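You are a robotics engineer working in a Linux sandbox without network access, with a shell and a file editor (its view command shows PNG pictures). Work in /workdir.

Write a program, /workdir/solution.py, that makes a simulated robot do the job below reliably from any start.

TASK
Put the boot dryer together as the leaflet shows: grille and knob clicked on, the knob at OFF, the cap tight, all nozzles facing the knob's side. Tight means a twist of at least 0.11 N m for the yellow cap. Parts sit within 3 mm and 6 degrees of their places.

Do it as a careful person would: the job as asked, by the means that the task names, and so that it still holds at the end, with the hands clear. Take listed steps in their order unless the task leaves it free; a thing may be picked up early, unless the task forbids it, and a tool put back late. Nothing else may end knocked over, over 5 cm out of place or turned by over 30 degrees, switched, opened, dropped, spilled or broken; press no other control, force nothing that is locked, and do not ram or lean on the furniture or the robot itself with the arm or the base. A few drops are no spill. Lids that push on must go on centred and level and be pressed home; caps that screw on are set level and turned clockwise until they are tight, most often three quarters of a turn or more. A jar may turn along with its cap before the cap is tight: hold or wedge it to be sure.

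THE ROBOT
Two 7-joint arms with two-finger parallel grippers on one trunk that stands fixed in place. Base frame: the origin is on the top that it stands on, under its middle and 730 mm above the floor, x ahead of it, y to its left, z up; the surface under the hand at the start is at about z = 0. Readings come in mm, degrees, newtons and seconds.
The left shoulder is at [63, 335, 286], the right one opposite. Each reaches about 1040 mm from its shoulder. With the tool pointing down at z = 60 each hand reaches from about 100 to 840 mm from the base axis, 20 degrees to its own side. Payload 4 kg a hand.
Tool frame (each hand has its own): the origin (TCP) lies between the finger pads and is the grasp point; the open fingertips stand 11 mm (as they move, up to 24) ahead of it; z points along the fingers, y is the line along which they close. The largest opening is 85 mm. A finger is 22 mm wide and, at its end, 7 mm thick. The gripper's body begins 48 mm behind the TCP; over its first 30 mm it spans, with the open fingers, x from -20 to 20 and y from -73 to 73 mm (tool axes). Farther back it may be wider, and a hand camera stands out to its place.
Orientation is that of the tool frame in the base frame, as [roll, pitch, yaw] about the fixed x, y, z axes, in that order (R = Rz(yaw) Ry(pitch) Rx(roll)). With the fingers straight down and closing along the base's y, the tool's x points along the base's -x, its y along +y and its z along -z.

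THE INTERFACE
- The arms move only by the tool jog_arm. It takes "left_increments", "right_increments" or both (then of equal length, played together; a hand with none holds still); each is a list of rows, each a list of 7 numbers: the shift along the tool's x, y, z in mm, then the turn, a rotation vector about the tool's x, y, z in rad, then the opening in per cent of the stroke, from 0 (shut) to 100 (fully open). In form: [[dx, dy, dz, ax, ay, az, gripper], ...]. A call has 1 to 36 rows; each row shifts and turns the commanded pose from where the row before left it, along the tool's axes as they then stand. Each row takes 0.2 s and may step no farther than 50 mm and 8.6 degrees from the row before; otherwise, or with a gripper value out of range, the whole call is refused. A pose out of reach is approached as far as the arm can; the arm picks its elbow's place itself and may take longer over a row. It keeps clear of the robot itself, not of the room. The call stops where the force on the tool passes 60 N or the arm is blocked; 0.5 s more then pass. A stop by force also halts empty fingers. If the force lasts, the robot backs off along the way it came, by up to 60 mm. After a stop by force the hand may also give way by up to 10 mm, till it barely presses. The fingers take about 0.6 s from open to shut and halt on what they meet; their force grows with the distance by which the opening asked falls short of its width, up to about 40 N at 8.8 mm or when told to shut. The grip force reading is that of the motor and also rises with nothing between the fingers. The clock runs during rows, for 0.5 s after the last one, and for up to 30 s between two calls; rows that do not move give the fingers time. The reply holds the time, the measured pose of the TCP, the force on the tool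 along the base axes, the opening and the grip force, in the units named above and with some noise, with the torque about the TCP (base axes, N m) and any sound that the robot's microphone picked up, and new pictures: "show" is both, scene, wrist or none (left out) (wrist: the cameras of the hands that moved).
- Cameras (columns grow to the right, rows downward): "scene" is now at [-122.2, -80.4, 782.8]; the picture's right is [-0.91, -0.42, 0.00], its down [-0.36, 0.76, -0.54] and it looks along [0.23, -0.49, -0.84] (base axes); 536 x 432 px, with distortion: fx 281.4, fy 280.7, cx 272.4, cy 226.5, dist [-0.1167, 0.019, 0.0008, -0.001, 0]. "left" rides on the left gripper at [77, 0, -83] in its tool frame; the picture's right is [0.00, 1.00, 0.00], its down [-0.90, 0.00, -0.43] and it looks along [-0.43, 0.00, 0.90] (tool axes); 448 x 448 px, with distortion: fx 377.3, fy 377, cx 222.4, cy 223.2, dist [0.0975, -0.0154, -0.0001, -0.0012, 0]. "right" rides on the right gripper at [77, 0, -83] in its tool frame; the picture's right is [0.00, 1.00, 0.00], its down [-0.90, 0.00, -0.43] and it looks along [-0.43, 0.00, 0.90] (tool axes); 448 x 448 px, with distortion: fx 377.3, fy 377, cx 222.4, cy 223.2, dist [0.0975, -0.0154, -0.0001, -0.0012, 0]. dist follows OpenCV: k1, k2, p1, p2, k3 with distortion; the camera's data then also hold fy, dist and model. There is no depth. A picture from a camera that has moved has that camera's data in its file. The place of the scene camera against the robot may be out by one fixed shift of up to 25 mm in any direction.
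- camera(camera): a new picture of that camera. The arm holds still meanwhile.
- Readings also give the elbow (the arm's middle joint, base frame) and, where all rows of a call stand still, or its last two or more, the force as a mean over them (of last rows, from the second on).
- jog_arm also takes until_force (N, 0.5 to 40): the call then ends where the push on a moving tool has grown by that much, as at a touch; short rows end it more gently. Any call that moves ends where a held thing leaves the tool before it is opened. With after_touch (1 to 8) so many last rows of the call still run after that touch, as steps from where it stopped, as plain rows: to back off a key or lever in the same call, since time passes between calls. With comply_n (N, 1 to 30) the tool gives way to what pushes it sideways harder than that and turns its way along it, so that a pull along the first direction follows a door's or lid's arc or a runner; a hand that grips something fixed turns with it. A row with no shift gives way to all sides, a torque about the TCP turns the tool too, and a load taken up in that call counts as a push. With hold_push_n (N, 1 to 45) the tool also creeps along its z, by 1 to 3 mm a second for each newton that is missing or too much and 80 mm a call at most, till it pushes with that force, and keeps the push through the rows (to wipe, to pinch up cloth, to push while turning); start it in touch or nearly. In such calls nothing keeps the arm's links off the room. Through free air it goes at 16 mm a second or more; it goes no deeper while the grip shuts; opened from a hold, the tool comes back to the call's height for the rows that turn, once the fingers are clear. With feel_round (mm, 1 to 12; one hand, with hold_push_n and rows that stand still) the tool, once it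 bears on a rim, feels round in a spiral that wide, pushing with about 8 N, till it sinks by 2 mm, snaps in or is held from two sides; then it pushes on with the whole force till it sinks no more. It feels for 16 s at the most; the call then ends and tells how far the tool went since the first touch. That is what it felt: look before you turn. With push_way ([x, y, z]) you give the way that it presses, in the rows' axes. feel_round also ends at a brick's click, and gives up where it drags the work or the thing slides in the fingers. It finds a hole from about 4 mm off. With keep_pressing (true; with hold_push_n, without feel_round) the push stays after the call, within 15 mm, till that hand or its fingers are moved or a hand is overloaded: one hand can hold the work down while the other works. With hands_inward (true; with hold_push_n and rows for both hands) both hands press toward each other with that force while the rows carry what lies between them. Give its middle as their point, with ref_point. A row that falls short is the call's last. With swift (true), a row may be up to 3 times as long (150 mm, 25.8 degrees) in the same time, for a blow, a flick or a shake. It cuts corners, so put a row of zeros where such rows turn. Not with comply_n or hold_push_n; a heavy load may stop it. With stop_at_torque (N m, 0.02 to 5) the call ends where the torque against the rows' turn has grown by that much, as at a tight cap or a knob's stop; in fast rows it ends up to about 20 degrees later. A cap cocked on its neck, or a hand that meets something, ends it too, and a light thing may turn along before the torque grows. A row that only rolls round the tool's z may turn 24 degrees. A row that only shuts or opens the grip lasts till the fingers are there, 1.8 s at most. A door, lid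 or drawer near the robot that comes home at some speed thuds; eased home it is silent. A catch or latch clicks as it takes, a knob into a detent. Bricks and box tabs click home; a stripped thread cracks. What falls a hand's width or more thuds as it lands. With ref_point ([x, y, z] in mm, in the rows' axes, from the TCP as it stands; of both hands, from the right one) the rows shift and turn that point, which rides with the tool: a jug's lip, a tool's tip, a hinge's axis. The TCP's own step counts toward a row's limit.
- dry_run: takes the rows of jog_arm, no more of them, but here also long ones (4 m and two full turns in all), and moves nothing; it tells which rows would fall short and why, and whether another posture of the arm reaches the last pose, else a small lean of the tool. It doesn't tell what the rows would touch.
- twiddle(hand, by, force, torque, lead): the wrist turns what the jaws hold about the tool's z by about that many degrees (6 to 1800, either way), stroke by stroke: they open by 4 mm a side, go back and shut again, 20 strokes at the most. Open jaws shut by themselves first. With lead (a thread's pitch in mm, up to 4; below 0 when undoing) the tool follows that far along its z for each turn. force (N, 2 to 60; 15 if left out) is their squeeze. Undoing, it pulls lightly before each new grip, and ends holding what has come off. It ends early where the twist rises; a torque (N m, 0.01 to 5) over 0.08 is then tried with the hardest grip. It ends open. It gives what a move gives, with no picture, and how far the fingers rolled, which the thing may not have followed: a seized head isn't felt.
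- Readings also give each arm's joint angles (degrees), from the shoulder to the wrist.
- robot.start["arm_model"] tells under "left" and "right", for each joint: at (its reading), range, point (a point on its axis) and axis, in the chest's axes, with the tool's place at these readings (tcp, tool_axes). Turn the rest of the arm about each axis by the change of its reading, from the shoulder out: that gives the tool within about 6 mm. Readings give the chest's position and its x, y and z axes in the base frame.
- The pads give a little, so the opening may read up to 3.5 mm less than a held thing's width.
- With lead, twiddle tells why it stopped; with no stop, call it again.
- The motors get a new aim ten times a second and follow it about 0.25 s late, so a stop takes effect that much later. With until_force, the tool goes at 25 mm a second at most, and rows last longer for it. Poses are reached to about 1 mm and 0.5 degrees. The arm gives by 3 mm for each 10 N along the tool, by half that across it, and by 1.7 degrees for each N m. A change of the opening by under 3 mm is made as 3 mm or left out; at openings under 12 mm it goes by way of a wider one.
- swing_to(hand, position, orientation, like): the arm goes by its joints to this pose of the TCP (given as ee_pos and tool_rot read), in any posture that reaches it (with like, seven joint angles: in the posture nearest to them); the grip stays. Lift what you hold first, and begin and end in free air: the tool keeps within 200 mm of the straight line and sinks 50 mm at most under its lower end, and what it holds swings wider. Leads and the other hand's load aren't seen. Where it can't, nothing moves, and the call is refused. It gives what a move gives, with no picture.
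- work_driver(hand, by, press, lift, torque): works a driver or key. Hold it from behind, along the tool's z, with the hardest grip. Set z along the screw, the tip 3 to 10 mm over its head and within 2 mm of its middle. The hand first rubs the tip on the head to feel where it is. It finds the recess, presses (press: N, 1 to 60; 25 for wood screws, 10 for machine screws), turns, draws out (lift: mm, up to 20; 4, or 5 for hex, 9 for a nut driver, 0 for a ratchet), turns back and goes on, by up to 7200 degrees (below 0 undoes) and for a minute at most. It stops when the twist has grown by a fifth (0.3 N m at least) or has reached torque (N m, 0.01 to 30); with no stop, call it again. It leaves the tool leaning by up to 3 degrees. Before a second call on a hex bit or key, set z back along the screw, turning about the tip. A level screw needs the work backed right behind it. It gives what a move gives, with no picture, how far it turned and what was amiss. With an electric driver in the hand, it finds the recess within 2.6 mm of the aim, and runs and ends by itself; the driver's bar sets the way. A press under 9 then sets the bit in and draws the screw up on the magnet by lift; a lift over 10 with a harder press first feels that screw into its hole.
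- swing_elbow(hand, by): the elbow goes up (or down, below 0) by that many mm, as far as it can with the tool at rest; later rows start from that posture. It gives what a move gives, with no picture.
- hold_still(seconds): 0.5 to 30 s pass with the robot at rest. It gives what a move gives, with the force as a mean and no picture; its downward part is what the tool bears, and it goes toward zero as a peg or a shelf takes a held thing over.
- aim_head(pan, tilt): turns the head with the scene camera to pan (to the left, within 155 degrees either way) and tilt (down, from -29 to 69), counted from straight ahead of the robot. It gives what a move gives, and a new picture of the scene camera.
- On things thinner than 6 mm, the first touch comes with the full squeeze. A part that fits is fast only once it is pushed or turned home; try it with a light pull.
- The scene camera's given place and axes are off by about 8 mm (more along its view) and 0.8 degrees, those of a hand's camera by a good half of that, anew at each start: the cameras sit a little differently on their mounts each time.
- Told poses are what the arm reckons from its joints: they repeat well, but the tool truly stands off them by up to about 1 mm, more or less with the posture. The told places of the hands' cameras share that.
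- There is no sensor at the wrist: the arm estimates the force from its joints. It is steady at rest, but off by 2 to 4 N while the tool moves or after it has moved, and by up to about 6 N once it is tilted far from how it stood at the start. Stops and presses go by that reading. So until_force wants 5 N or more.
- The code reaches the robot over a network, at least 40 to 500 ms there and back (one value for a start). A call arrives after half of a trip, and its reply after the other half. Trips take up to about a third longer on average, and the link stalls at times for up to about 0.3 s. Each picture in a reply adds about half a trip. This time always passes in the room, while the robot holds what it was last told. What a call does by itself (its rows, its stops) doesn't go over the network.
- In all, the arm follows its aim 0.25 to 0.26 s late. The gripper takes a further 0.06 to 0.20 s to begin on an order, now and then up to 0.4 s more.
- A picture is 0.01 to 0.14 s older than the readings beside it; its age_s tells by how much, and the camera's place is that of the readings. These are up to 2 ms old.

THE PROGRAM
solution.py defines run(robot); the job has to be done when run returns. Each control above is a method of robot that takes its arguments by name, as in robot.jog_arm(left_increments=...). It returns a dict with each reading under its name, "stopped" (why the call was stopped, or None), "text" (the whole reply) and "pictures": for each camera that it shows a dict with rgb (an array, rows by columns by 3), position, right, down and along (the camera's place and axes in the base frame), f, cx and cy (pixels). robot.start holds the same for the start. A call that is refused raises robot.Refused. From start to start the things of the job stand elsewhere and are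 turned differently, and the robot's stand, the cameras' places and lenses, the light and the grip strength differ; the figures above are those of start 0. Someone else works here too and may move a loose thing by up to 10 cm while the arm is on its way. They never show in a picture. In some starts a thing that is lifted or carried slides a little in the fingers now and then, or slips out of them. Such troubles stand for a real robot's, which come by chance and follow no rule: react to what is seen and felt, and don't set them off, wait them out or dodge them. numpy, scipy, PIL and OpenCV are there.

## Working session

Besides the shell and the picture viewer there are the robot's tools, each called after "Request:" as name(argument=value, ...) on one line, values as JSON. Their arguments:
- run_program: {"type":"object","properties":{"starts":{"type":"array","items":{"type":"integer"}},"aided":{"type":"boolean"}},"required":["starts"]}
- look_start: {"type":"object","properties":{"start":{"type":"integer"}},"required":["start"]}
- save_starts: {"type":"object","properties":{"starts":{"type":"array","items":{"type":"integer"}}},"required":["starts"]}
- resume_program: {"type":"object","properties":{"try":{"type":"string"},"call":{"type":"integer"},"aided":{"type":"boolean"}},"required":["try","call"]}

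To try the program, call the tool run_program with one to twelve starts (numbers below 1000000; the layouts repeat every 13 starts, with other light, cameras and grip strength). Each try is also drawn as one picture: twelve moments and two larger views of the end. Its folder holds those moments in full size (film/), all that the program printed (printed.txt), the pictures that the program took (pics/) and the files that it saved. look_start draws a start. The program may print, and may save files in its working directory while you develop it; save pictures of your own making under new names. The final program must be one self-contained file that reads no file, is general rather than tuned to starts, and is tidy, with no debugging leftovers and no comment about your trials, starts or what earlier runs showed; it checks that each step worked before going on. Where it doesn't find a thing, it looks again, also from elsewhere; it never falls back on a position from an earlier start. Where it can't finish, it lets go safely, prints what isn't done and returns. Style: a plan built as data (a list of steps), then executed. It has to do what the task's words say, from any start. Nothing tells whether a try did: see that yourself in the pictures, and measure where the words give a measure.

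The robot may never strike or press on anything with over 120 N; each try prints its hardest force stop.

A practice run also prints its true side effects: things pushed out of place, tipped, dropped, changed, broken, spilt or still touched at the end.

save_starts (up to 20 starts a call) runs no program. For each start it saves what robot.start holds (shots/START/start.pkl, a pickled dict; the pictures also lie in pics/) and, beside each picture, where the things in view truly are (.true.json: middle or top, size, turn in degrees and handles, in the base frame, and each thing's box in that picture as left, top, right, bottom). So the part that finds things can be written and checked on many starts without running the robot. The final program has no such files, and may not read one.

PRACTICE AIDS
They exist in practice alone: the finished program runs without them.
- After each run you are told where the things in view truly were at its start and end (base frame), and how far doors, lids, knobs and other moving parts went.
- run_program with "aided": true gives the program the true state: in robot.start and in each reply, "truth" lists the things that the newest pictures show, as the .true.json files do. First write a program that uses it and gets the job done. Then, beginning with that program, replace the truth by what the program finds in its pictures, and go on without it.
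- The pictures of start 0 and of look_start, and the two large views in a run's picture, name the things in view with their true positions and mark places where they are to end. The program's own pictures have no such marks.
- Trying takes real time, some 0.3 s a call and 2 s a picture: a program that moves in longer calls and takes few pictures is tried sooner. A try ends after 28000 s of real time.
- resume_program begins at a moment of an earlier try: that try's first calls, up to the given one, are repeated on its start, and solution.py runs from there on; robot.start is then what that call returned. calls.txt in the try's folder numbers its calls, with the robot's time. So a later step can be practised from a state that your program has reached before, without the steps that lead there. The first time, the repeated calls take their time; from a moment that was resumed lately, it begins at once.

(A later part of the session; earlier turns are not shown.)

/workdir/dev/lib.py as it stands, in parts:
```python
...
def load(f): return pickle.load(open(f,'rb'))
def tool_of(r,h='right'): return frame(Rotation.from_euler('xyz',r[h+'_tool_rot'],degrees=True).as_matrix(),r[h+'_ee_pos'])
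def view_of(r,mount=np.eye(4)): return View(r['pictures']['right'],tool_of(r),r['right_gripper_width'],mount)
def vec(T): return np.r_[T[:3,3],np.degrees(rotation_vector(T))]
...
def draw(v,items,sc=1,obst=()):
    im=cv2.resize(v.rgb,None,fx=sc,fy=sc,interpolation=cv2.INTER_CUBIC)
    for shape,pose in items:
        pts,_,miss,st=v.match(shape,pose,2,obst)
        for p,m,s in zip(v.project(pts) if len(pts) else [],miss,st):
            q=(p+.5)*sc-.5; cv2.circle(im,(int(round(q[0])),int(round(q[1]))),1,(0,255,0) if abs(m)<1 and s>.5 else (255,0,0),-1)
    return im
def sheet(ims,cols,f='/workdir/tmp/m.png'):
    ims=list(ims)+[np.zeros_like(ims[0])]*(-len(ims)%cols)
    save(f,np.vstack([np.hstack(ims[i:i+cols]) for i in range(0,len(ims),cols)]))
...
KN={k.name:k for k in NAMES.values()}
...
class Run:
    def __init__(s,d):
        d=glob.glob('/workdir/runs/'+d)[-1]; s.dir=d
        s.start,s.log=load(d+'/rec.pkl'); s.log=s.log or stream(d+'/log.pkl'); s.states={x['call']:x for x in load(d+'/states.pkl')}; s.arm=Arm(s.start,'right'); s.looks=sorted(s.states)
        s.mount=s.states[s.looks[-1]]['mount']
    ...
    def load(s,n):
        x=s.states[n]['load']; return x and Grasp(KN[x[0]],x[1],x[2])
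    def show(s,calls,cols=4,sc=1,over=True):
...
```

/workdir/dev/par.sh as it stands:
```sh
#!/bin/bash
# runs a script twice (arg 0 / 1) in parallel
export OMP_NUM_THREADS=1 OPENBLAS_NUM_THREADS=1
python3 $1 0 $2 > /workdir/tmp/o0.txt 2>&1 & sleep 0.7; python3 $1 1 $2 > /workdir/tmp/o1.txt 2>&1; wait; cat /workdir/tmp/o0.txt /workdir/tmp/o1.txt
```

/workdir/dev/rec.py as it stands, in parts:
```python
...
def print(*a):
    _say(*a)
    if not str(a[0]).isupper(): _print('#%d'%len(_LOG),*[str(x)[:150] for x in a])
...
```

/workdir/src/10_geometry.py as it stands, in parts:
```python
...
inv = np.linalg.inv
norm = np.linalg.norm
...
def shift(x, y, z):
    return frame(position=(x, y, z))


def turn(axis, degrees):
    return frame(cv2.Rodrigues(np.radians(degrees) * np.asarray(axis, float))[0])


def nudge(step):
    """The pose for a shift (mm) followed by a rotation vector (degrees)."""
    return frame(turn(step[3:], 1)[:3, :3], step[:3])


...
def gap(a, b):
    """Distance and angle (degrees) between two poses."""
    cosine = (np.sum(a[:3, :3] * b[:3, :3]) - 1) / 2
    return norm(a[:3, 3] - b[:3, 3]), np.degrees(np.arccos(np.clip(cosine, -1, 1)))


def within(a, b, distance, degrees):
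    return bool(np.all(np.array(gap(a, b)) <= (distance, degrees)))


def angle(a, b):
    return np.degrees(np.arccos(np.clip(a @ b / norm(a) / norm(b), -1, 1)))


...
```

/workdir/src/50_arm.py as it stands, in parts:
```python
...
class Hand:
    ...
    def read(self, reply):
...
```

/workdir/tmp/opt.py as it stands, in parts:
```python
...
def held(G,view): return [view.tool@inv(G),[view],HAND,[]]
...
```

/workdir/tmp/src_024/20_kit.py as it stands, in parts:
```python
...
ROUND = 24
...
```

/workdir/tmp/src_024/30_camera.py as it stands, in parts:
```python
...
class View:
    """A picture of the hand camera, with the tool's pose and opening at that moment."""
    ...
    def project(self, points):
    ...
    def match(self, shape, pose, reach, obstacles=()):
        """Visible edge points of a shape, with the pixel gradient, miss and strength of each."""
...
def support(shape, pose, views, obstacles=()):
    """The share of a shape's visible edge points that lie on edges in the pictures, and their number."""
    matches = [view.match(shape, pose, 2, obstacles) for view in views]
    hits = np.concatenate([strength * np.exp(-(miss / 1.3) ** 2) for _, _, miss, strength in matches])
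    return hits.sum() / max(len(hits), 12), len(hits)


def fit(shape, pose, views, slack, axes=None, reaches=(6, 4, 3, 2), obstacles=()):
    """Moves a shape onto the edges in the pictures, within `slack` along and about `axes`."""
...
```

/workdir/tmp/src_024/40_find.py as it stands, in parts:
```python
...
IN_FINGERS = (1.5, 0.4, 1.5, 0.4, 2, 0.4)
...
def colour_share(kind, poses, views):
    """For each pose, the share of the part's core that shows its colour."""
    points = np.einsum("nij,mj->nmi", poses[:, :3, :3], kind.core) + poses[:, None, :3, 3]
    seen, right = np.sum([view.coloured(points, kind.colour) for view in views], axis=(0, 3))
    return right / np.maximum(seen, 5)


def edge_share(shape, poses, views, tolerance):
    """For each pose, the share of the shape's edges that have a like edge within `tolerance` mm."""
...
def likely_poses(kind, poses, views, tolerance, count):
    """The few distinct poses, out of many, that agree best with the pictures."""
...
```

```bash
cd /workdir && awk -F'[# ]' '$2>=27 && $2<=84' runs/025_start3/notes.txt | cut -c1-150; for s in 37 1; do echo == $s; grep -E "snap|SEATED|carry_out click|None" runs/025_start$s/notes.txt | cut -c1-120; done; python3 - <<'EOF'
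exec(open('/workdir/dev/lib.py').read())
R=Run('025_start3'); c=[n for n in R.looks if 27<=n<=57]; print(c); R.show(c[:8],4)
EOF
```

```text
#30 t=121    locate True 0.87 [371.1, -987.3, 0.1, -0.0, -0.0, 12.4] d [1.1 0.3]
#36 t=130    locate True 0.67 [371.6, -988.6, -0.7, 0.0, 0.0, 12.4] d [1.6 0. ]
#38 t=134 > put  
#44 t=149    load filter 0.41->0.84 [-0.1, -3.1, -16.1, -44.8, 0.1, -0.1]
#44 t=149    housing [-0.7, 1.5, -0.3, -0.0, -0.0, 0.1]
#44 t=149 > set_aside 
#44 t=149 > put 
#44 t=149 > unwind 
#51 t=165    load filter 0.33->0.75 [-0.0, 10.2, 26.7, 4.3, 0.1, 0.0]
#53 t=168    load filter 0.69->0.75 [0.1, 0.0, -0.1, -0.0, 0.1, -0.0]
#57 t=174 Trying again to lay the filter in the recess: nothing was felt under the filter.
#58 t=177 > survey   
#66 t=196 > unwind 
#69 t=205 > put  
#69 t=205 > set_aside 
#69 t=205 > put 
#75 t=224    load filter 0.05->0.75 [-0.0, -4.0, -14.5, -0.1, -0.2, -0.0]
#79 t=229    load filter 0.28->0.75 [-0.0, 0.0, -0.2, -0.0, -0.0, -0.0]
#83 t=235 Trying again to lay the filter in the recess: nothing was felt under the filter.
#84 t=238 > survey   
== 37
#48 t=123 SEATED filter 1.0 [ 0.   0.6 -2.2] 0.7
#73 t=158 SEATED grille 1.0 [0.3 0.7 0.1] 0.8
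#73 t=158 > carry_out click the grille on
#80 t=169 jog_arm z 105.7 None snap
#106 t=210 SEATED capsule 1.0 [0.8 0.3 0.1] 0.4
#133 t=254 SEATED cap 1.0 [ 1.1 -0.6  1.3] 0.4
#142 t=326 SEATED cap 1.0 [-0.3 -0.8  1. ] 0.6
#168 t=370 jog_arm z 94.7 None snap
#170 t=374 > carry_out click the knob on
#199 t=422 SEATED duct 1.0 [ 0.8 -0.  -0.2] 0.6
#225 t=462 SEATED duct 1.0 [-0.3 -0.5  0.3] 0.2
== 1
#52 t=142 SEATED filter 1.0 [ 0.7  0.2 -2.3] 0.7
#75 t=178 SEATED grille 1.0 [ 0.2  0.7 -0.3] 1.2
#75 t=178 > carry_out click the grille on
#80 t=188 jog_arm z 105.8 None snap
#127 t=276 SEATED capsule 1.0 [ 0.9  0.1 -0.2] 0.3
#154 t=327 SEATED cap 1.0 [ 1.8 -1.4  1.6] 0.4
#165 t=404 SEATED cap 1.0 [-0.5 -0.7  1. ] 0.3
#190 t=452 jog_arm z 89.5 None snap
#192 t=455 > carry_out click the knob on
#219 t=504 SEATED duct 1.0 [ 0.6  0.1 -0.1] 0.5
#243 t=545 SEATED duct 1.0 [ 0.4 -0.8  0.2] 0.4
[30, 36, 44, 51, 53]
```

View /workdir/tmp/m.png

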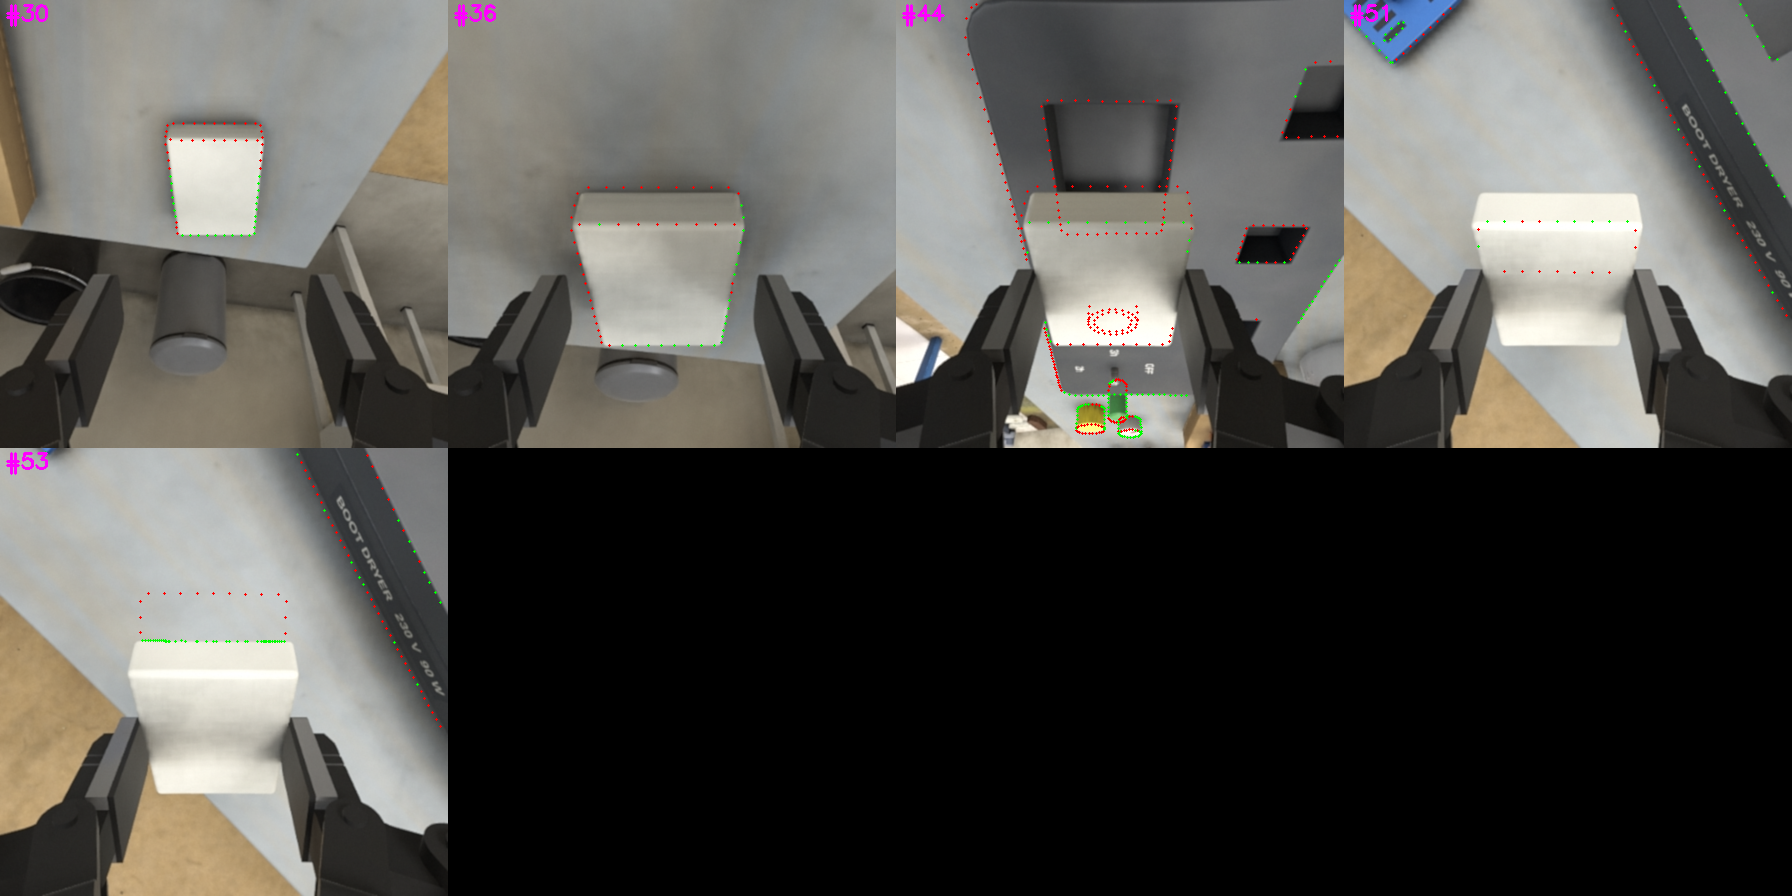

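```bash
cd /workdir
cat > tmp/l0.py <<'EOF'
exec(open('/workdir/dev/lib.py').read())
D=[]
for d in sorted(glob.glob('/workdir/runs/0[12][023458]_start*')):
    if not os.path.exists(d+'/states.pkl'): continue
    nm=os.path.basename(d); R=Run(nm); fresh=False
    for l in open(d+'/notes.txt'):
        if '> pick' in l: fresh=True; cnt=0
        if '   load ' in l:
            n=int(l.split()[0][1:]); cnt+=1
            if cnt>2: continue
            r=R.log[n-1][2]; x=R.states[n]
            D.append(dict(run=nm,call=n,first=cnt==1,pic=r['pictures']['right'],tool=tool_of(r),width=r['right_gripper_width'],mount=R.mount,load=x['load'],note=l.strip()))
    del R
print(len(D))
for a in (0,1): pickle.dump(D[a::2] if 0 else [x for i,x in enumerate(D) if (i//2)%2==a],open('/workdir/tmp/hand%d.pkl'%a,'wb'))
import re
for x in D:
    v=np.array(eval(x['note'][x['note'].index('['):]))
    if norm(v[:3])>5 or norm(v[3:])>7: print(x['run'],x['note'])
EOF
python3 tmp/l0.py; ls -la tmp/hand*.pkl
```

```text
749
018_start1 #226 t=502    load duct 0.10->0.73 [-0.1, 1.8, -10.7, -1.6, -0.1, 0.1]
018_start1 #281 t=615    load shoe nozzle 0.41->0.93 [-0.4, 0.4, -5.5, 0.1, -1.1, 0.1]
018_start1 #387 t=808    load boot nozzle 0.13->0.68 [-5.4, 0.3, -9.5, 0.2, 2.8, -0.3]
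020_start27 #67 t=137    load grille 0.10->0.69 [0.1, 1.4, -6.6, 1.5, 0.0, 0.4]
020_start29 #400 t=855    load boot nozzle 0.19->0.50 [0.7, -0.2, -8.6, 0.0, 9.8, -0.2]
020_start29 #404 t=860    load boot nozzle 0.09->0.58 [-1.8, 0.1, 4.4, 0.0, -9.2, 0.2]
020_start35 #421 t=933    load boot nozzle 0.31->0.66 [-28.5, 0.8, 18.2, 0.2, 26.3, -0.3]
020_start35 #426 t=941    load boot nozzle 0.19->0.64 [32.7, -1.9, -8.8, -1.1, -23.6, 0.6]
020_start36 #414 t=844    load boot nozzle 0.46->0.78 [-11.2, -0.1, -0.6, 0.1, 5.0, -0.2]
022_start1 #201 t=503    load knob 0.17->0.77 [3.1, 1.0, 5.3, 0.7, -3.0, 0.0]
023_start11 #39 t=117    load filter 0.48->0.79 [-0.1, 3.7, 12.2, 25.0, 0.1, -0.4]
023_start8 #183 t=454    load knob 0.20->0.70 [0.5, -0.3, 0.9, 19.2, 19.2, -0.0]
024_start8 #166 t=375    load knob 0.08->0.81 [0.2, -0.2, 9.6, 13.9, 24.0, -0.0]
024_start8 #535 t=1032    load boot nozzle 0.16->0.80 [-2.4, -0.5, -5.9, 0.1, 0.7, -0.1]
025_start3 #44 t=149    load filter 0.41->0.84 [-0.1, -3.1, -16.1, -44.8, 0.1, -0.1]
025_start3 #51 t=165    load filter 0.33->0.75 [-0.0, 10.2, 26.7, 4.3, 0.1, 0.0]
-rw-r--r-- 1 agent agent 226165418 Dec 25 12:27 tmp/hand0.pkl
-rw-r--r-- 1 agent agent 225562539 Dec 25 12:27 tmp/hand1.pkl
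```

```bash
cd /workdir && cat > tmp/l1.py <<'EOF'
exec(open('/workdir/dev/lib.py').read())
want=[('020_start29',400),('020_start35',421),('020_start36',414),('023_start11',39),('025_start3',44),('018_start1',387)]
ims={}
for a in (0,1):
    for x in load('/workdir/tmp/hand%d.pkl'%a):
        if (x['run'],x['call']) in want:
            v=View(x['pic'],x['tool'],x['width'],x['mount']); K=KN[x['load'][0]]; held=v.tool@inv(x['load'][1])
            p=fit(K.shape,held,[v],IN_FINGERS,v.tool); d=np.array(eval(x['note'][x['note'].index('['):])); q=held@nudge(d)
            print(x['run'],np.round(support(K.shape,p,[v]),2),np.round(support(K.shape,q,[v]),2),vec(inv(v.tool)@p@inv(held)@v.tool))
            ims[x['run']]=[cv2.resize(draw(v,[(K.shape,t)],2)[150:800,150:750],(315,341),interpolation=cv2.INTER_AREA) for t in (p,q)]
sheet([ims[w[0]][j] for j in (0,1) for w in want],6)
EOF
python3 tmp/l1.py
```

```text
020_start29 [ 0.33 62.  ] [ 0.47 37.  ] [0.2  0.42 1.85 0.51 0.43 0.08]
020_start35 [ 0.48 53.  ] [ 0.6 30. ] [ 0.87  0.33 -1.04  0.09  0.21  0.13]
020_start36 [ 0.62 37.  ] [ 0.67 27.  ] [ 0.02  0.33  0.1  -0.36  0.45  0.01]
018_start1 [ 0.19 66.  ] [ 0.68 60.  ] [-0.13 -0.62  1.37 -0.   -0.12 -0.42]
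023_start11 [ 0.68 47.  ] [ 0.78 34.  ] [ 1.03  0.42  0.13 -0.32 -1.32  0.15]
025_start3 [ 0.67 48.  ] [ 0.83 57.  ] [-0.31  0.65  0.58 -0.29 -0.85  0.09]
```

View /workdir/tmp/m.png

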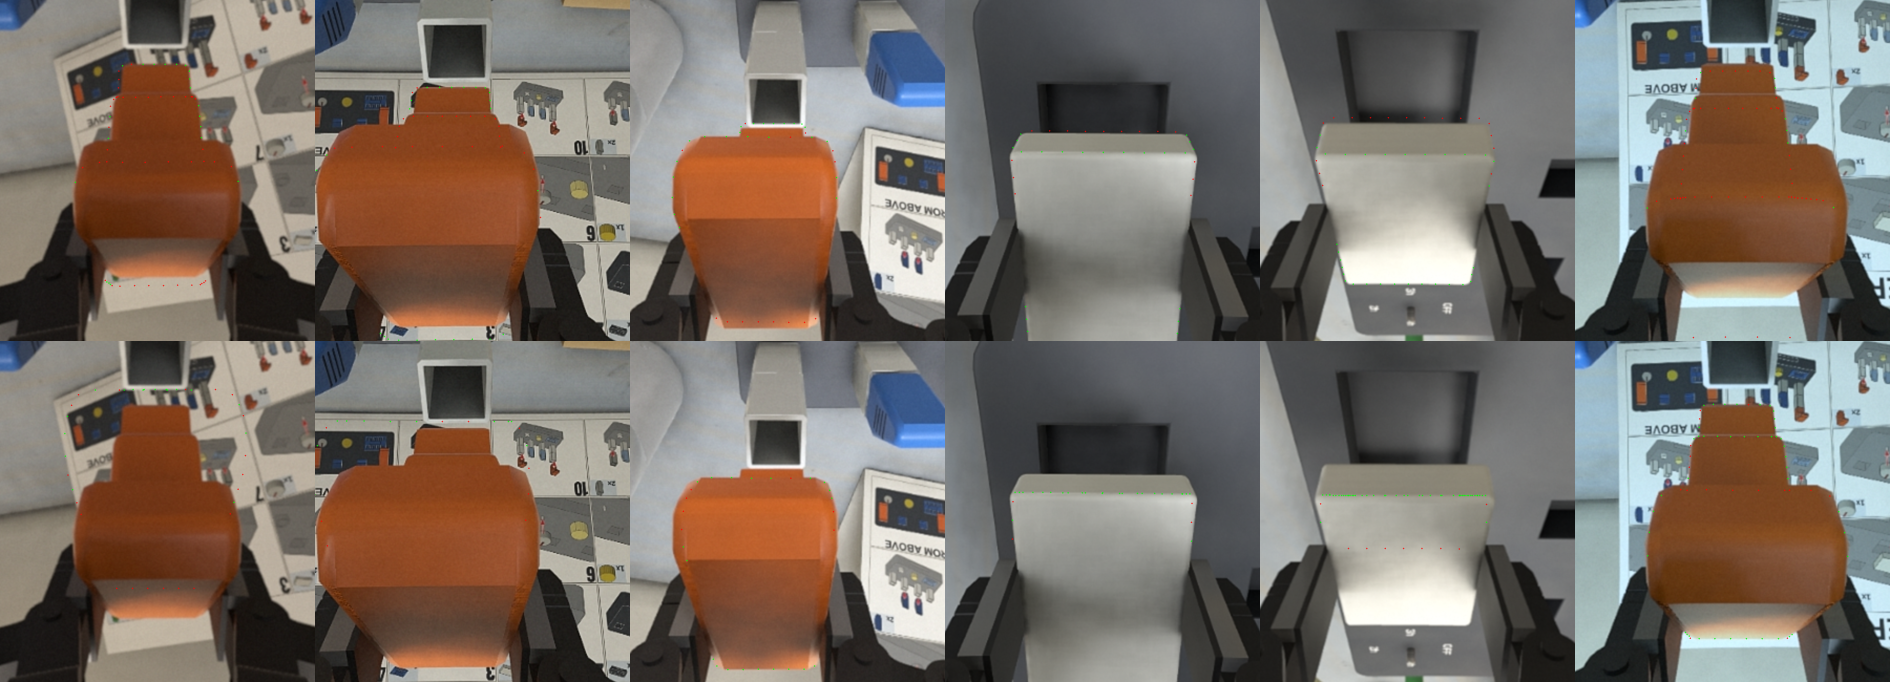

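```bash
cd /workdir && cat > tmp/l2.py <<'EOF'
exec(open('/workdir/dev/lib.py').read())
a=int(sys.argv[1]); rng=np.random.default_rng(a); out=[]
def cands(K,v,gp):
    held=v.tool@inv(gp)
    slides=np.array([v.tool@shift(x,0,z)@turn(Y,p)@inv(gp) for x,z,p in itertools.product(range(-18,19,3),range(-15,31,3),range(-50,51,5))])
    G=[held]+likely_poses(K,slides,[v],2.5,16); C=[]
    for g in G:
        p=fit(K.shape,g,[v],IN_FINGERS,v.tool,(9,6,4,3)); pts,_,miss,st=v.match(K.shape,p,4)
        C.append(dict(pose=p,px=v.project(pts) if len(pts) else np.zeros((0,2)),miss=miss,st=st,share=support(K.shape,p,[v])[0],col=colour_share(K,p[None],[v])[0]))
    return held,C
for x in load('/workdir/tmp/hand%d.pkl'%a):
    if not x['first'] and rng.random()<.7: continue
    v=View(x['pic'],x['tool'],x['width'],x['mount']); K=KN[x['load'][0]]; gp=x['load'][1]
    s=shift(rng.uniform(-8,8),0,rng.uniform(-14,4))@turn(Y,rng.uniform(-28,28)*(rng.random()<.6))
    out.append(dict(run=x['run'],call=x['call'],kind=K.name,tool=v.tool,plain=cands(K,v,gp),slid=cands(K,v,gp@inv(s))))
pickle.dump(out,open('/workdir/tmp/cand%d.pkl'%a,'wb')); print(len(out))
EOF
time timeout 570 dev/par.sh tmp/l2.py
cat > tmp/l3.py <<'EOF'
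exec(open('/workdir/dev/lib.py').read())
import collections
D=load('/workdir/tmp/cand0.pkl')+load('/workdir/tmp/cand1.pkl')
REAL={('018_start1',226),('018_start1',281),('018_start1',387),('020_start27',67),('022_start1',201),('023_start8',183),('024_start8',166),('024_start8',535),('020_start29',400)}
SKIP={('020_start29',404),('020_start35',426),('025_start3',51),('023_start11',43)}
def ev(c,lam,sig,rad):
    if not len(c['px']): return 0
    h=c['st']*np.exp(-(c['miss']/sig)**2); crowd=(norm(c['px'][:,None]-c['px'],axis=2)<rad).sum(1)
    return ((h-lam)/crowd).sum()
def same(K,p,q):
    if K.symmetry==ROUND: return norm(p[:3,3]-q[:3,3])<3 and angle(p[:3,2],q[:3,2])<6
    return within(p,q,3,4)
def test(name,choose,verbose=False):
    fj=[];rec=collections.Counter();tot=collections.Counter();orc=0
    for x in D:
        key=(x['run'],x['call']); K=KN[x['kind']]
        if key in SKIP or '022_start3'==x['run'] and x['kind']=='knob': continue
        C=x['plain'][1]; r=C[choose(C)]['pose']
        if key in REAL:
            if verbose: print('  real',key,x['kind'],vec(inv(x['tool'])@r@inv(x['plain'][0])@x['tool']))
            continue
        ref=C[0]['pose']
        if not same(K,r,ref): fj.append((x['kind'],key[0],key[1],np.round(gap(r,ref)).tolist()))
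        S=x['slid'][1]; tot[K.name]+=1; rec[K.name]+=same(K,S[choose(S)]['pose'],ref); orc+=any(same(K,c['pose'],ref) for c in S)
    print(name,'false',len(fj),'recovered %.3f'%(sum(rec.values())/sum(tot.values())),'oracle %.3f'%(orc/sum(tot.values())))
    if verbose: print(fj,{k:(rec[k],tot[k]) for k in tot})
def old(C):
    s=np.array([c['share'] for c in C]); 
    if s[0]>=.7: return 0
    s[1:]-=.08; return s.argmax()
def new(lam,sig,rad,mul,add,skip=.7):
    def f(C):
        if C[0]['share']>=skip: return 0
        s=np.array([ev(c,lam,sig,rad) for c in C]); s[0]=max(s[0],s[0]*mul)+add; return s.argmax()
    return f
if __name__=='__main__':
  test('old',old,True)
  for lam,sig,rad,mul,add in itertools.product((.2,.35,.5),(1.5,2.5),(8,14),(1,1.2),(1.5,)): test(str((lam,sig,rad,mul,add)),new(lam,sig,rad,mul,add))
EOF
python3 tmp/l3.py
```

```text
255
252
  real ('020_start29', 400) boot nozzle [ 1.28  0.5   5.48  0.25 -1.13  0.17]
  real ('024_start8', 535) boot nozzle [-1.41  0.58  5.97  0.01 -0.59  0.08]
  real ('018_start1', 226) duct [ 0.88  0.83  6.76  0.11 -0.03  0.01]
  real ('018_start1', 281) shoe nozzle [ 2.23 -0.25  6.61 -0.01 -1.01 -0.06]
  real ('018_start1', 387) boot nozzle [ 4.62  0.02  9.47  0.21 -3.51  0.25]
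  real ('020_start27', 67) grille [ 16.15  -0.1   -4.53   0.15 -30.25   0.18]
  real ('022_start1', 201) knob [ 0.88 -0.16 -2.33 -0.04 -4.07  0.01]
old false 10 recovered 0.815 oracle 0.936
[('boot nozzle', '018_start2', 404, [4.0, 1.0]), ('boot nozzle', '020_start35', 421, [10.0, 1.0]), ('filter', '020_start36', 40, [21.0, 36.0]), ('filter', '024_start10', 39, [21.0, 35.0]), ('duct', '020_start26', 231, [4.0, 1.0]), ('boot nozzle', '020_start27', 387, [7.0, 2.0]), ('filter', '023_start10', 39, [22.0, 35.0]), ('filter', '023_start11', 39, [13.0, 24.0]), ('duct', '025_start1', 234, [6.0, 5.0]), ('filter', '025_start3', 44, [16.0, 46.0])] {'filter': (40, 54), 'capsule': (np.int64(30), 42), 'knob': (np.int64(19), 35), 'duct': (166, 182), 'shoe nozzle': (46, 56), 'boot nozzle': (38, 50), 'grille': (28, 39), 'cap': (np.int64(38), 39)}
(0.2, 1.5, 8, 1, 1.5) false 7 recovered 0.809 oracle 0.936
(0.2, 1.5, 8, 1.2, 1.5) false 5 recovered 0.803 oracle 0.936
(0.2, 1.5, 14, 1, 1.5) false 11 recovered 0.811 oracle 0.936
(0.2, 1.5, 14, 1.2, 1.5) false 9 recovered 0.795 oracle 0.936
(0.2, 2.5, 8, 1, 1.5) false 7 recovered 0.797 oracle 0.936
(0.2, 2.5, 8, 1.2, 1.5) false 5 recovered 0.779 oracle 0.936
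(0.2, 2.5, 14, 1, 1.5) false 11 recovered 0.789 oracle 0.936
(0.2, 2.5, 14, 1.2, 1.5) false 8 recovered 0.771 oracle 0.936
(0.35, 1.5, 8, 1, 1.5) false 7 recovered 0.823 oracle 0.936
(0.35, 1.5, 8, 1.2, 1.5) false 5 recovered 0.823 oracle 0.936
(0.35, 1.5, 14, 1, 1.5) false 11 recovered 0.823 oracle 0.936
(0.35, 1.5, 14, 1.2, 1.5) false 11 recovered 0.809 oracle 0.936
(0.35, 2.5, 8, 1, 1.5) false 6 recovered 0.813 oracle 0.936
(0.35, 2.5, 8, 1.2, 1.5) false 5 recovered 0.803 oracle 0.936
(0.35, 2.5, 14, 1, 1.5) false 11 recovered 0.807 oracle 0.936
(0.35, 2.5, 14, 1.2, 1.5) false 9 recovered 0.799 oracle 0.936
(0.5, 1.5, 8, 1, 1.5) false 7 recovered 0.835 oracle 0.936
(0.5, 1.5, 8, 1.2, 1.5) false 5 recovered 0.835 oracle 0.936
(0.5, 1.5, 14, 1, 1.5) false 11 recovered 0.831 oracle 0.936
(0.5, 1.5, 14, 1.2, 1.5) false 11 recovered 0.819 oracle 0.936
(0.5, 2.5, 8, 1, 1.5) false 6 recovered 0.827 oracle 0.936
(0.5, 2.5, 8, 1.2, 1.5) false 5 recovered 0.823 oracle 0.936
(0.5, 2.5, 14, 1, 1.5) false 11 recovered 0.821 oracle 0.936
(0.5, 2.5, 14, 1.2, 1.5) false 11 recovered 0.811 oracle 0.936
real	4m5.564s
user	7m55.954s
sys	0m4.206s
```

```bash
cd /workdir && cat > tmp/l4.py <<'EOF'
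src=open('/workdir/tmp/l3.py').read().replace("if __name__=='__main__':","if 0:"); exec(src)
print('stay share of real slides',[(x['kind'],round(x['plain'][1][0]['share'],2)) for x in D if (x['run'],x['call']) in REAL])
for k in KN:
    s=[x['plain'][1][0]['share'] for x in D if x['kind']==k and (x['run'],x['call']) not in REAL|SKIP]
    if s: print(k,np.percentile(s,[0,2,10,50]))
def rule(trig,lam,pen,add,rad=8,sig=1.5):
    def f(C):
        if C[0]['share']>=trig: return 0
        s=np.array([ev(c,lam,sig,rad)-pen*(gap(c['pose'],C[0]['pose'])[1]) for c in C]); s[0]+=add; return s.argmax()
    return f
def rule2(trig,pen,add,k):
    def f(C):
        if C[0]['share']>=trig: return 0
        s=np.array([c['share']*min(1,len(c['px'])/len(C[0]['px']))**k-pen*(gap(c['pose'],C[0]['pose'])[1]) for c in C]); s[0]+=add; return s.argmax()
    return f
for t,pen,add in itertools.product((.55,.62,.7),(0,.1,.2),(3,6)): test('ev'+str((t,pen,add)),rule(t,.5,pen,add))
for t,pen,add,k in itertools.product((.62,.7),(.003,),(.15,.22),(0,.5)): test('sh'+str((t,pen,add,k)),rule2(t,pen,add,k))
EOF
python3 tmp/l4.py
```

```text
stay share of real slides [('boot nozzle', np.float64(0.71)), ('boot nozzle', np.float64(0.68)), ('duct', np.float64(0.4)), ('shoe nozzle', np.float64(0.67)), ('boot nozzle', np.float64(0.28)), ('grille', np.float64(0.47)), ('knob', np.float64(0.77))]
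filter [0.65 0.67 0.69 0.72]
grille [0.73 0.73 0.77 0.82]
capsule [0.86 0.88 0.9  0.93]
cap [0.77 0.8  0.86 0.89]
knob [0.6  0.67 0.72 0.81]
duct [0.46 0.62 0.75 0.83]
shoe nozzle [0.74 0.78 0.82 0.89]
boot nozzle [0.4  0.45 0.62 0.76]
ev(0.55, 0, 3) false 4 recovered 0.755 oracle 0.936
ev(0.55, 0, 6) false 4 recovered 0.742 oracle 0.936
ev(0.55, 0.1, 3) false 4 recovered 0.761 oracle 0.936
ev(0.55, 0.1, 6) false 4 recovered 0.744 oracle 0.936
ev(0.55, 0.2, 3) false 4 recovered 0.757 oracle 0.936
ev(0.55, 0.2, 6) false 4 recovered 0.730 oracle 0.936
ev(0.62, 0, 3) false 4 recovered 0.795 oracle 0.936
ev(0.62, 0, 6) false 4 recovered 0.781 oracle 0.936
ev(0.62, 0.1, 3) false 4 recovered 0.801 oracle 0.936
ev(0.62, 0.1, 6) false 4 recovered 0.781 oracle 0.936
ev(0.62, 0.2, 3) false 4 recovered 0.799 oracle 0.936
ev(0.62, 0.2, 6) false 4 recovered 0.763 oracle 0.936
ev(0.7, 0, 3) false 5 recovered 0.835 oracle 0.936
ev(0.7, 0, 6) false 5 recovered 0.807 oracle 0.936
ev(0.7, 0.1, 3) false 5 recovered 0.837 oracle 0.936
ev(0.7, 0.1, 6) false 5 recovered 0.803 oracle 0.936
ev(0.7, 0.2, 3) false 5 recovered 0.833 oracle 0.936
ev(0.7, 0.2, 6) false 5 recovered 0.781 oracle 0.936
sh(0.62, 0.003, 0.15, 0) false 4 recovered 0.785 oracle 0.936
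sh(0.62, 0.003, 0.15, 0.5) false 3 recovered 0.785 oracle 0.936
sh(0.62, 0.003, 0.22, 0) false 3 recovered 0.769 oracle 0.936
sh(0.62, 0.003, 0.22, 0.5) false 3 recovered 0.767 oracle 0.936
sh(0.7, 0.003, 0.15, 0) false 5 recovered 0.809 oracle 0.936
sh(0.7, 0.003, 0.15, 0.5) false 4 recovered 0.809 oracle 0.936
sh(0.7, 0.003, 0.22, 0) false 3 recovered 0.777 oracle 0.936
sh(0.7, 0.003, 0.22, 0.5) false 3 recovered 0.775 oracle 0.936
```

```bash
cd /workdir && cat > tmp/l5.py <<'EOF'
src=open('/workdir/tmp/l4.py').read().split("for t,pen,add in")[0]; exec(src.replace("print(","(lambda *a:0)("))
for t,pen,add in ((.7,.1,3),(.75,.1,3),(.8,.1,3),(1,.1,3),(1,.1,1.5),(1,.2,2)): test('ev'+str((t,pen,add)),rule(t,.5,pen,add),t==.7 or (t,add)==(1,3))
EOF
python3 tmp/l5.py | sed 's/np.int64//g'
```

```text
  real ('020_start29', 400) boot nozzle [ 1.28  0.5   5.48  0.25 -1.13  0.17]
  real ('024_start8', 535) boot nozzle [-1.41  0.58  5.97  0.01 -0.59  0.08]
  real ('018_start1', 226) duct [ 0.88  0.83  6.76  0.11 -0.03  0.01]
  real ('018_start1', 281) shoe nozzle [ 2.23 -0.25  6.61 -0.01 -1.01 -0.06]
  real ('018_start1', 387) boot nozzle [ 4.62  0.02  9.47  0.21 -3.51  0.25]
  real ('020_start27', 67) grille [ 12.82  -0.2    0.37   0.02 -27.67   0.2 ]
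  real ('022_start1', 201) knob [ 0.88 -0.16 -2.33 -0.04 -4.07  0.01]
ev(0.7, 0.1, 3) false 5 recovered 0.837 oracle 0.936
[('boot nozzle', '018_start2', 404, [4.0, 1.0]), ('boot nozzle', '020_start35', 421, [10.0, 1.0]), ('duct', '020_start26', 231, [4.0, 1.0]), ('boot nozzle', '020_start27', 387, [7.0, 2.0]), ('duct', '025_start1', 234, [6.0, 5.0])] {'filter': (50, 54), 'capsule': ((22), 42), 'knob': ((21), 35), 'duct': (170, 182), 'shoe nozzle': (46, 56), 'boot nozzle': (41, 50), 'grille': (28, 39), 'cap': ((38), 39)}
ev(0.75, 0.1, 3) false 8 recovered 0.841 oracle 0.936
ev(0.8, 0.1, 3) false 8 recovered 0.841 oracle 0.936
  real ('020_start29', 400) boot nozzle [ 1.28  0.5   5.48  0.25 -1.13  0.17]
  real ('024_start8', 535) boot nozzle [-1.41  0.58  5.97  0.01 -0.59  0.08]
  real ('018_start1', 226) duct [ 0.88  0.83  6.76  0.11 -0.03  0.01]
  real ('018_start1', 281) shoe nozzle [ 2.23 -0.25  6.61 -0.01 -1.01 -0.06]
  real ('018_start1', 387) boot nozzle [ 4.62  0.02  9.47  0.21 -3.51  0.25]
  real ('020_start27', 67) grille [ 12.82  -0.2    0.37   0.02 -27.67   0.2 ]
  real ('022_start1', 201) knob [ 0.88 -0.16 -2.33 -0.04 -4.07  0.01]
ev(1, 0.1, 3) false 8 recovered 0.841 oracle 0.936
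[('boot nozzle', '018_start2', 404, [4.0, 1.0]), ('boot nozzle', '020_start35', 421, [10.0, 1.0]), ('filter', '020_start36', 44, [3.0, 7.0]), ('duct', '020_start26', 231, [4.0, 1.0]), ('boot nozzle', '020_start27', 387, [7.0, 2.0]), ('boot nozzle', '024_start6', 425, [3.0, 1.0]), ('boot nozzle', '024_start8', 508, [3.0, 1.0]), ('duct', '025_start1', 234, [6.0, 5.0])] {'filter': (50, 54), 'capsule': ((22), 42), 'knob': ((21), 35), 'duct': (170, 182), 'shoe nozzle': (46, 56), 'boot nozzle': (41, 50), 'grille': (29, 39), 'cap': ((39), 39)}
ev(1, 0.1, 1.5) false 10 recovered 0.853 oracle 0.936
ev(1, 0.2, 2) false 8 recovered 0.843 oracle 0.936
```

```bash
cd /workdir && python3 - <<'EOF'
s=open('/workdir/tmp/l2.py').read()
a=s.index("    slides=np.array"); b=s.index("    for g in G:")
s=s[:a]+'''    slides=np.array([[v.tool@shift(x,0,z)@turn(Y,p)@inv(gp) for x,z in itertools.product(range(-15,16,3),range(-12,25,3))] for p in range(-45,46,5)])
    F=slides.reshape(-1,4,4); sc=(np.sqrt(colour_share(K,F,[v]))*edge_share(K.shape,F,[v],2.0)).reshape(len(slides),-1)
    G=[held]+[row[b] for row,b in zip(slides,sc.argmax(1))]; C=[]
'''+s[b:]
open('/workdir/tmp/l2.py','w').write(s)
EOF
time timeout 575 dev/par.sh tmp/l2.py; sed -i 's/for t,pen,add in ((.7.*)): test/for t,pen,add in ((.7,.1,3),(.7,.2,3),(.7,.2,2),(.7,.3,2),(.75,.2,3),(.8,.2,3),(1,.2,3)): test/; s/,t==.7 or (t,add)==(1,3))/,(t,pen,add)==(.7,.2,3))/' tmp/l5.py
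```

```text
255
252
real	2m32.784s
user	4m57.206s
sys	0m1.102s
```

```bash
cd /workdir && python3 tmp/l5.py | sed 's/np.int64//g'
```

```text
ev(0.7, 0.1, 3) false 5 recovered 0.855 oracle 0.956
  real ('020_start29', 400) boot nozzle [ 1.28  0.5   5.48  0.25 -1.13  0.17]
  real ('024_start8', 535) boot nozzle [-1.44  0.58  6.01  0.01 -0.64  0.09]
  real ('018_start1', 226) duct [-2.27  0.16 11.12 -0.28  1.61 -0.36]
  real ('018_start1', 281) shoe nozzle [ 1.86 -0.05  4.15 -0.02 -0.11 -0.09]
  real ('018_start1', 387) boot nozzle [ 3.03 -0.08 10.46 -0.02 -2.11 -0.01]
  real ('020_start27', 67) grille [-0.45  0.05  6.92  0.11 -0.51 -0.48]
  real ('022_start1', 201) knob [ 0.88 -0.16 -2.33 -0.04 -4.07  0.01]
ev(0.7, 0.2, 3) false 5 recovered 0.841 oracle 0.956
[('boot nozzle', '018_start2', 404, [4.0, 1.0]), ('boot nozzle', '020_start35', 421, [5.0, 1.0]), ('duct', '020_start26', 231, [4.0, 1.0]), ('boot nozzle', '020_start27', 387, [7.0, 2.0]), ('duct', '025_start1', 234, [6.0, 5.0])] {'filter': (49, 54), 'capsule': ((20), 42), 'knob': ((24), 35), 'duct': (171, 182), 'shoe nozzle': (43, 56), 'boot nozzle': (42, 50), 'grille': (31, 39), 'cap': ((38), 39)}
ev(0.7, 0.2, 2) false 5 recovered 0.847 oracle 0.956
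ev(0.7, 0.3, 2) false 5 recovered 0.835 oracle 0.956
ev(0.75, 0.2, 3) false 8 recovered 0.847 oracle 0.956
ev(0.8, 0.2, 3) false 8 recovered 0.847 oracle 0.956
ev(1, 0.2, 3) false 8 recovered 0.847 oracle 0.956
```

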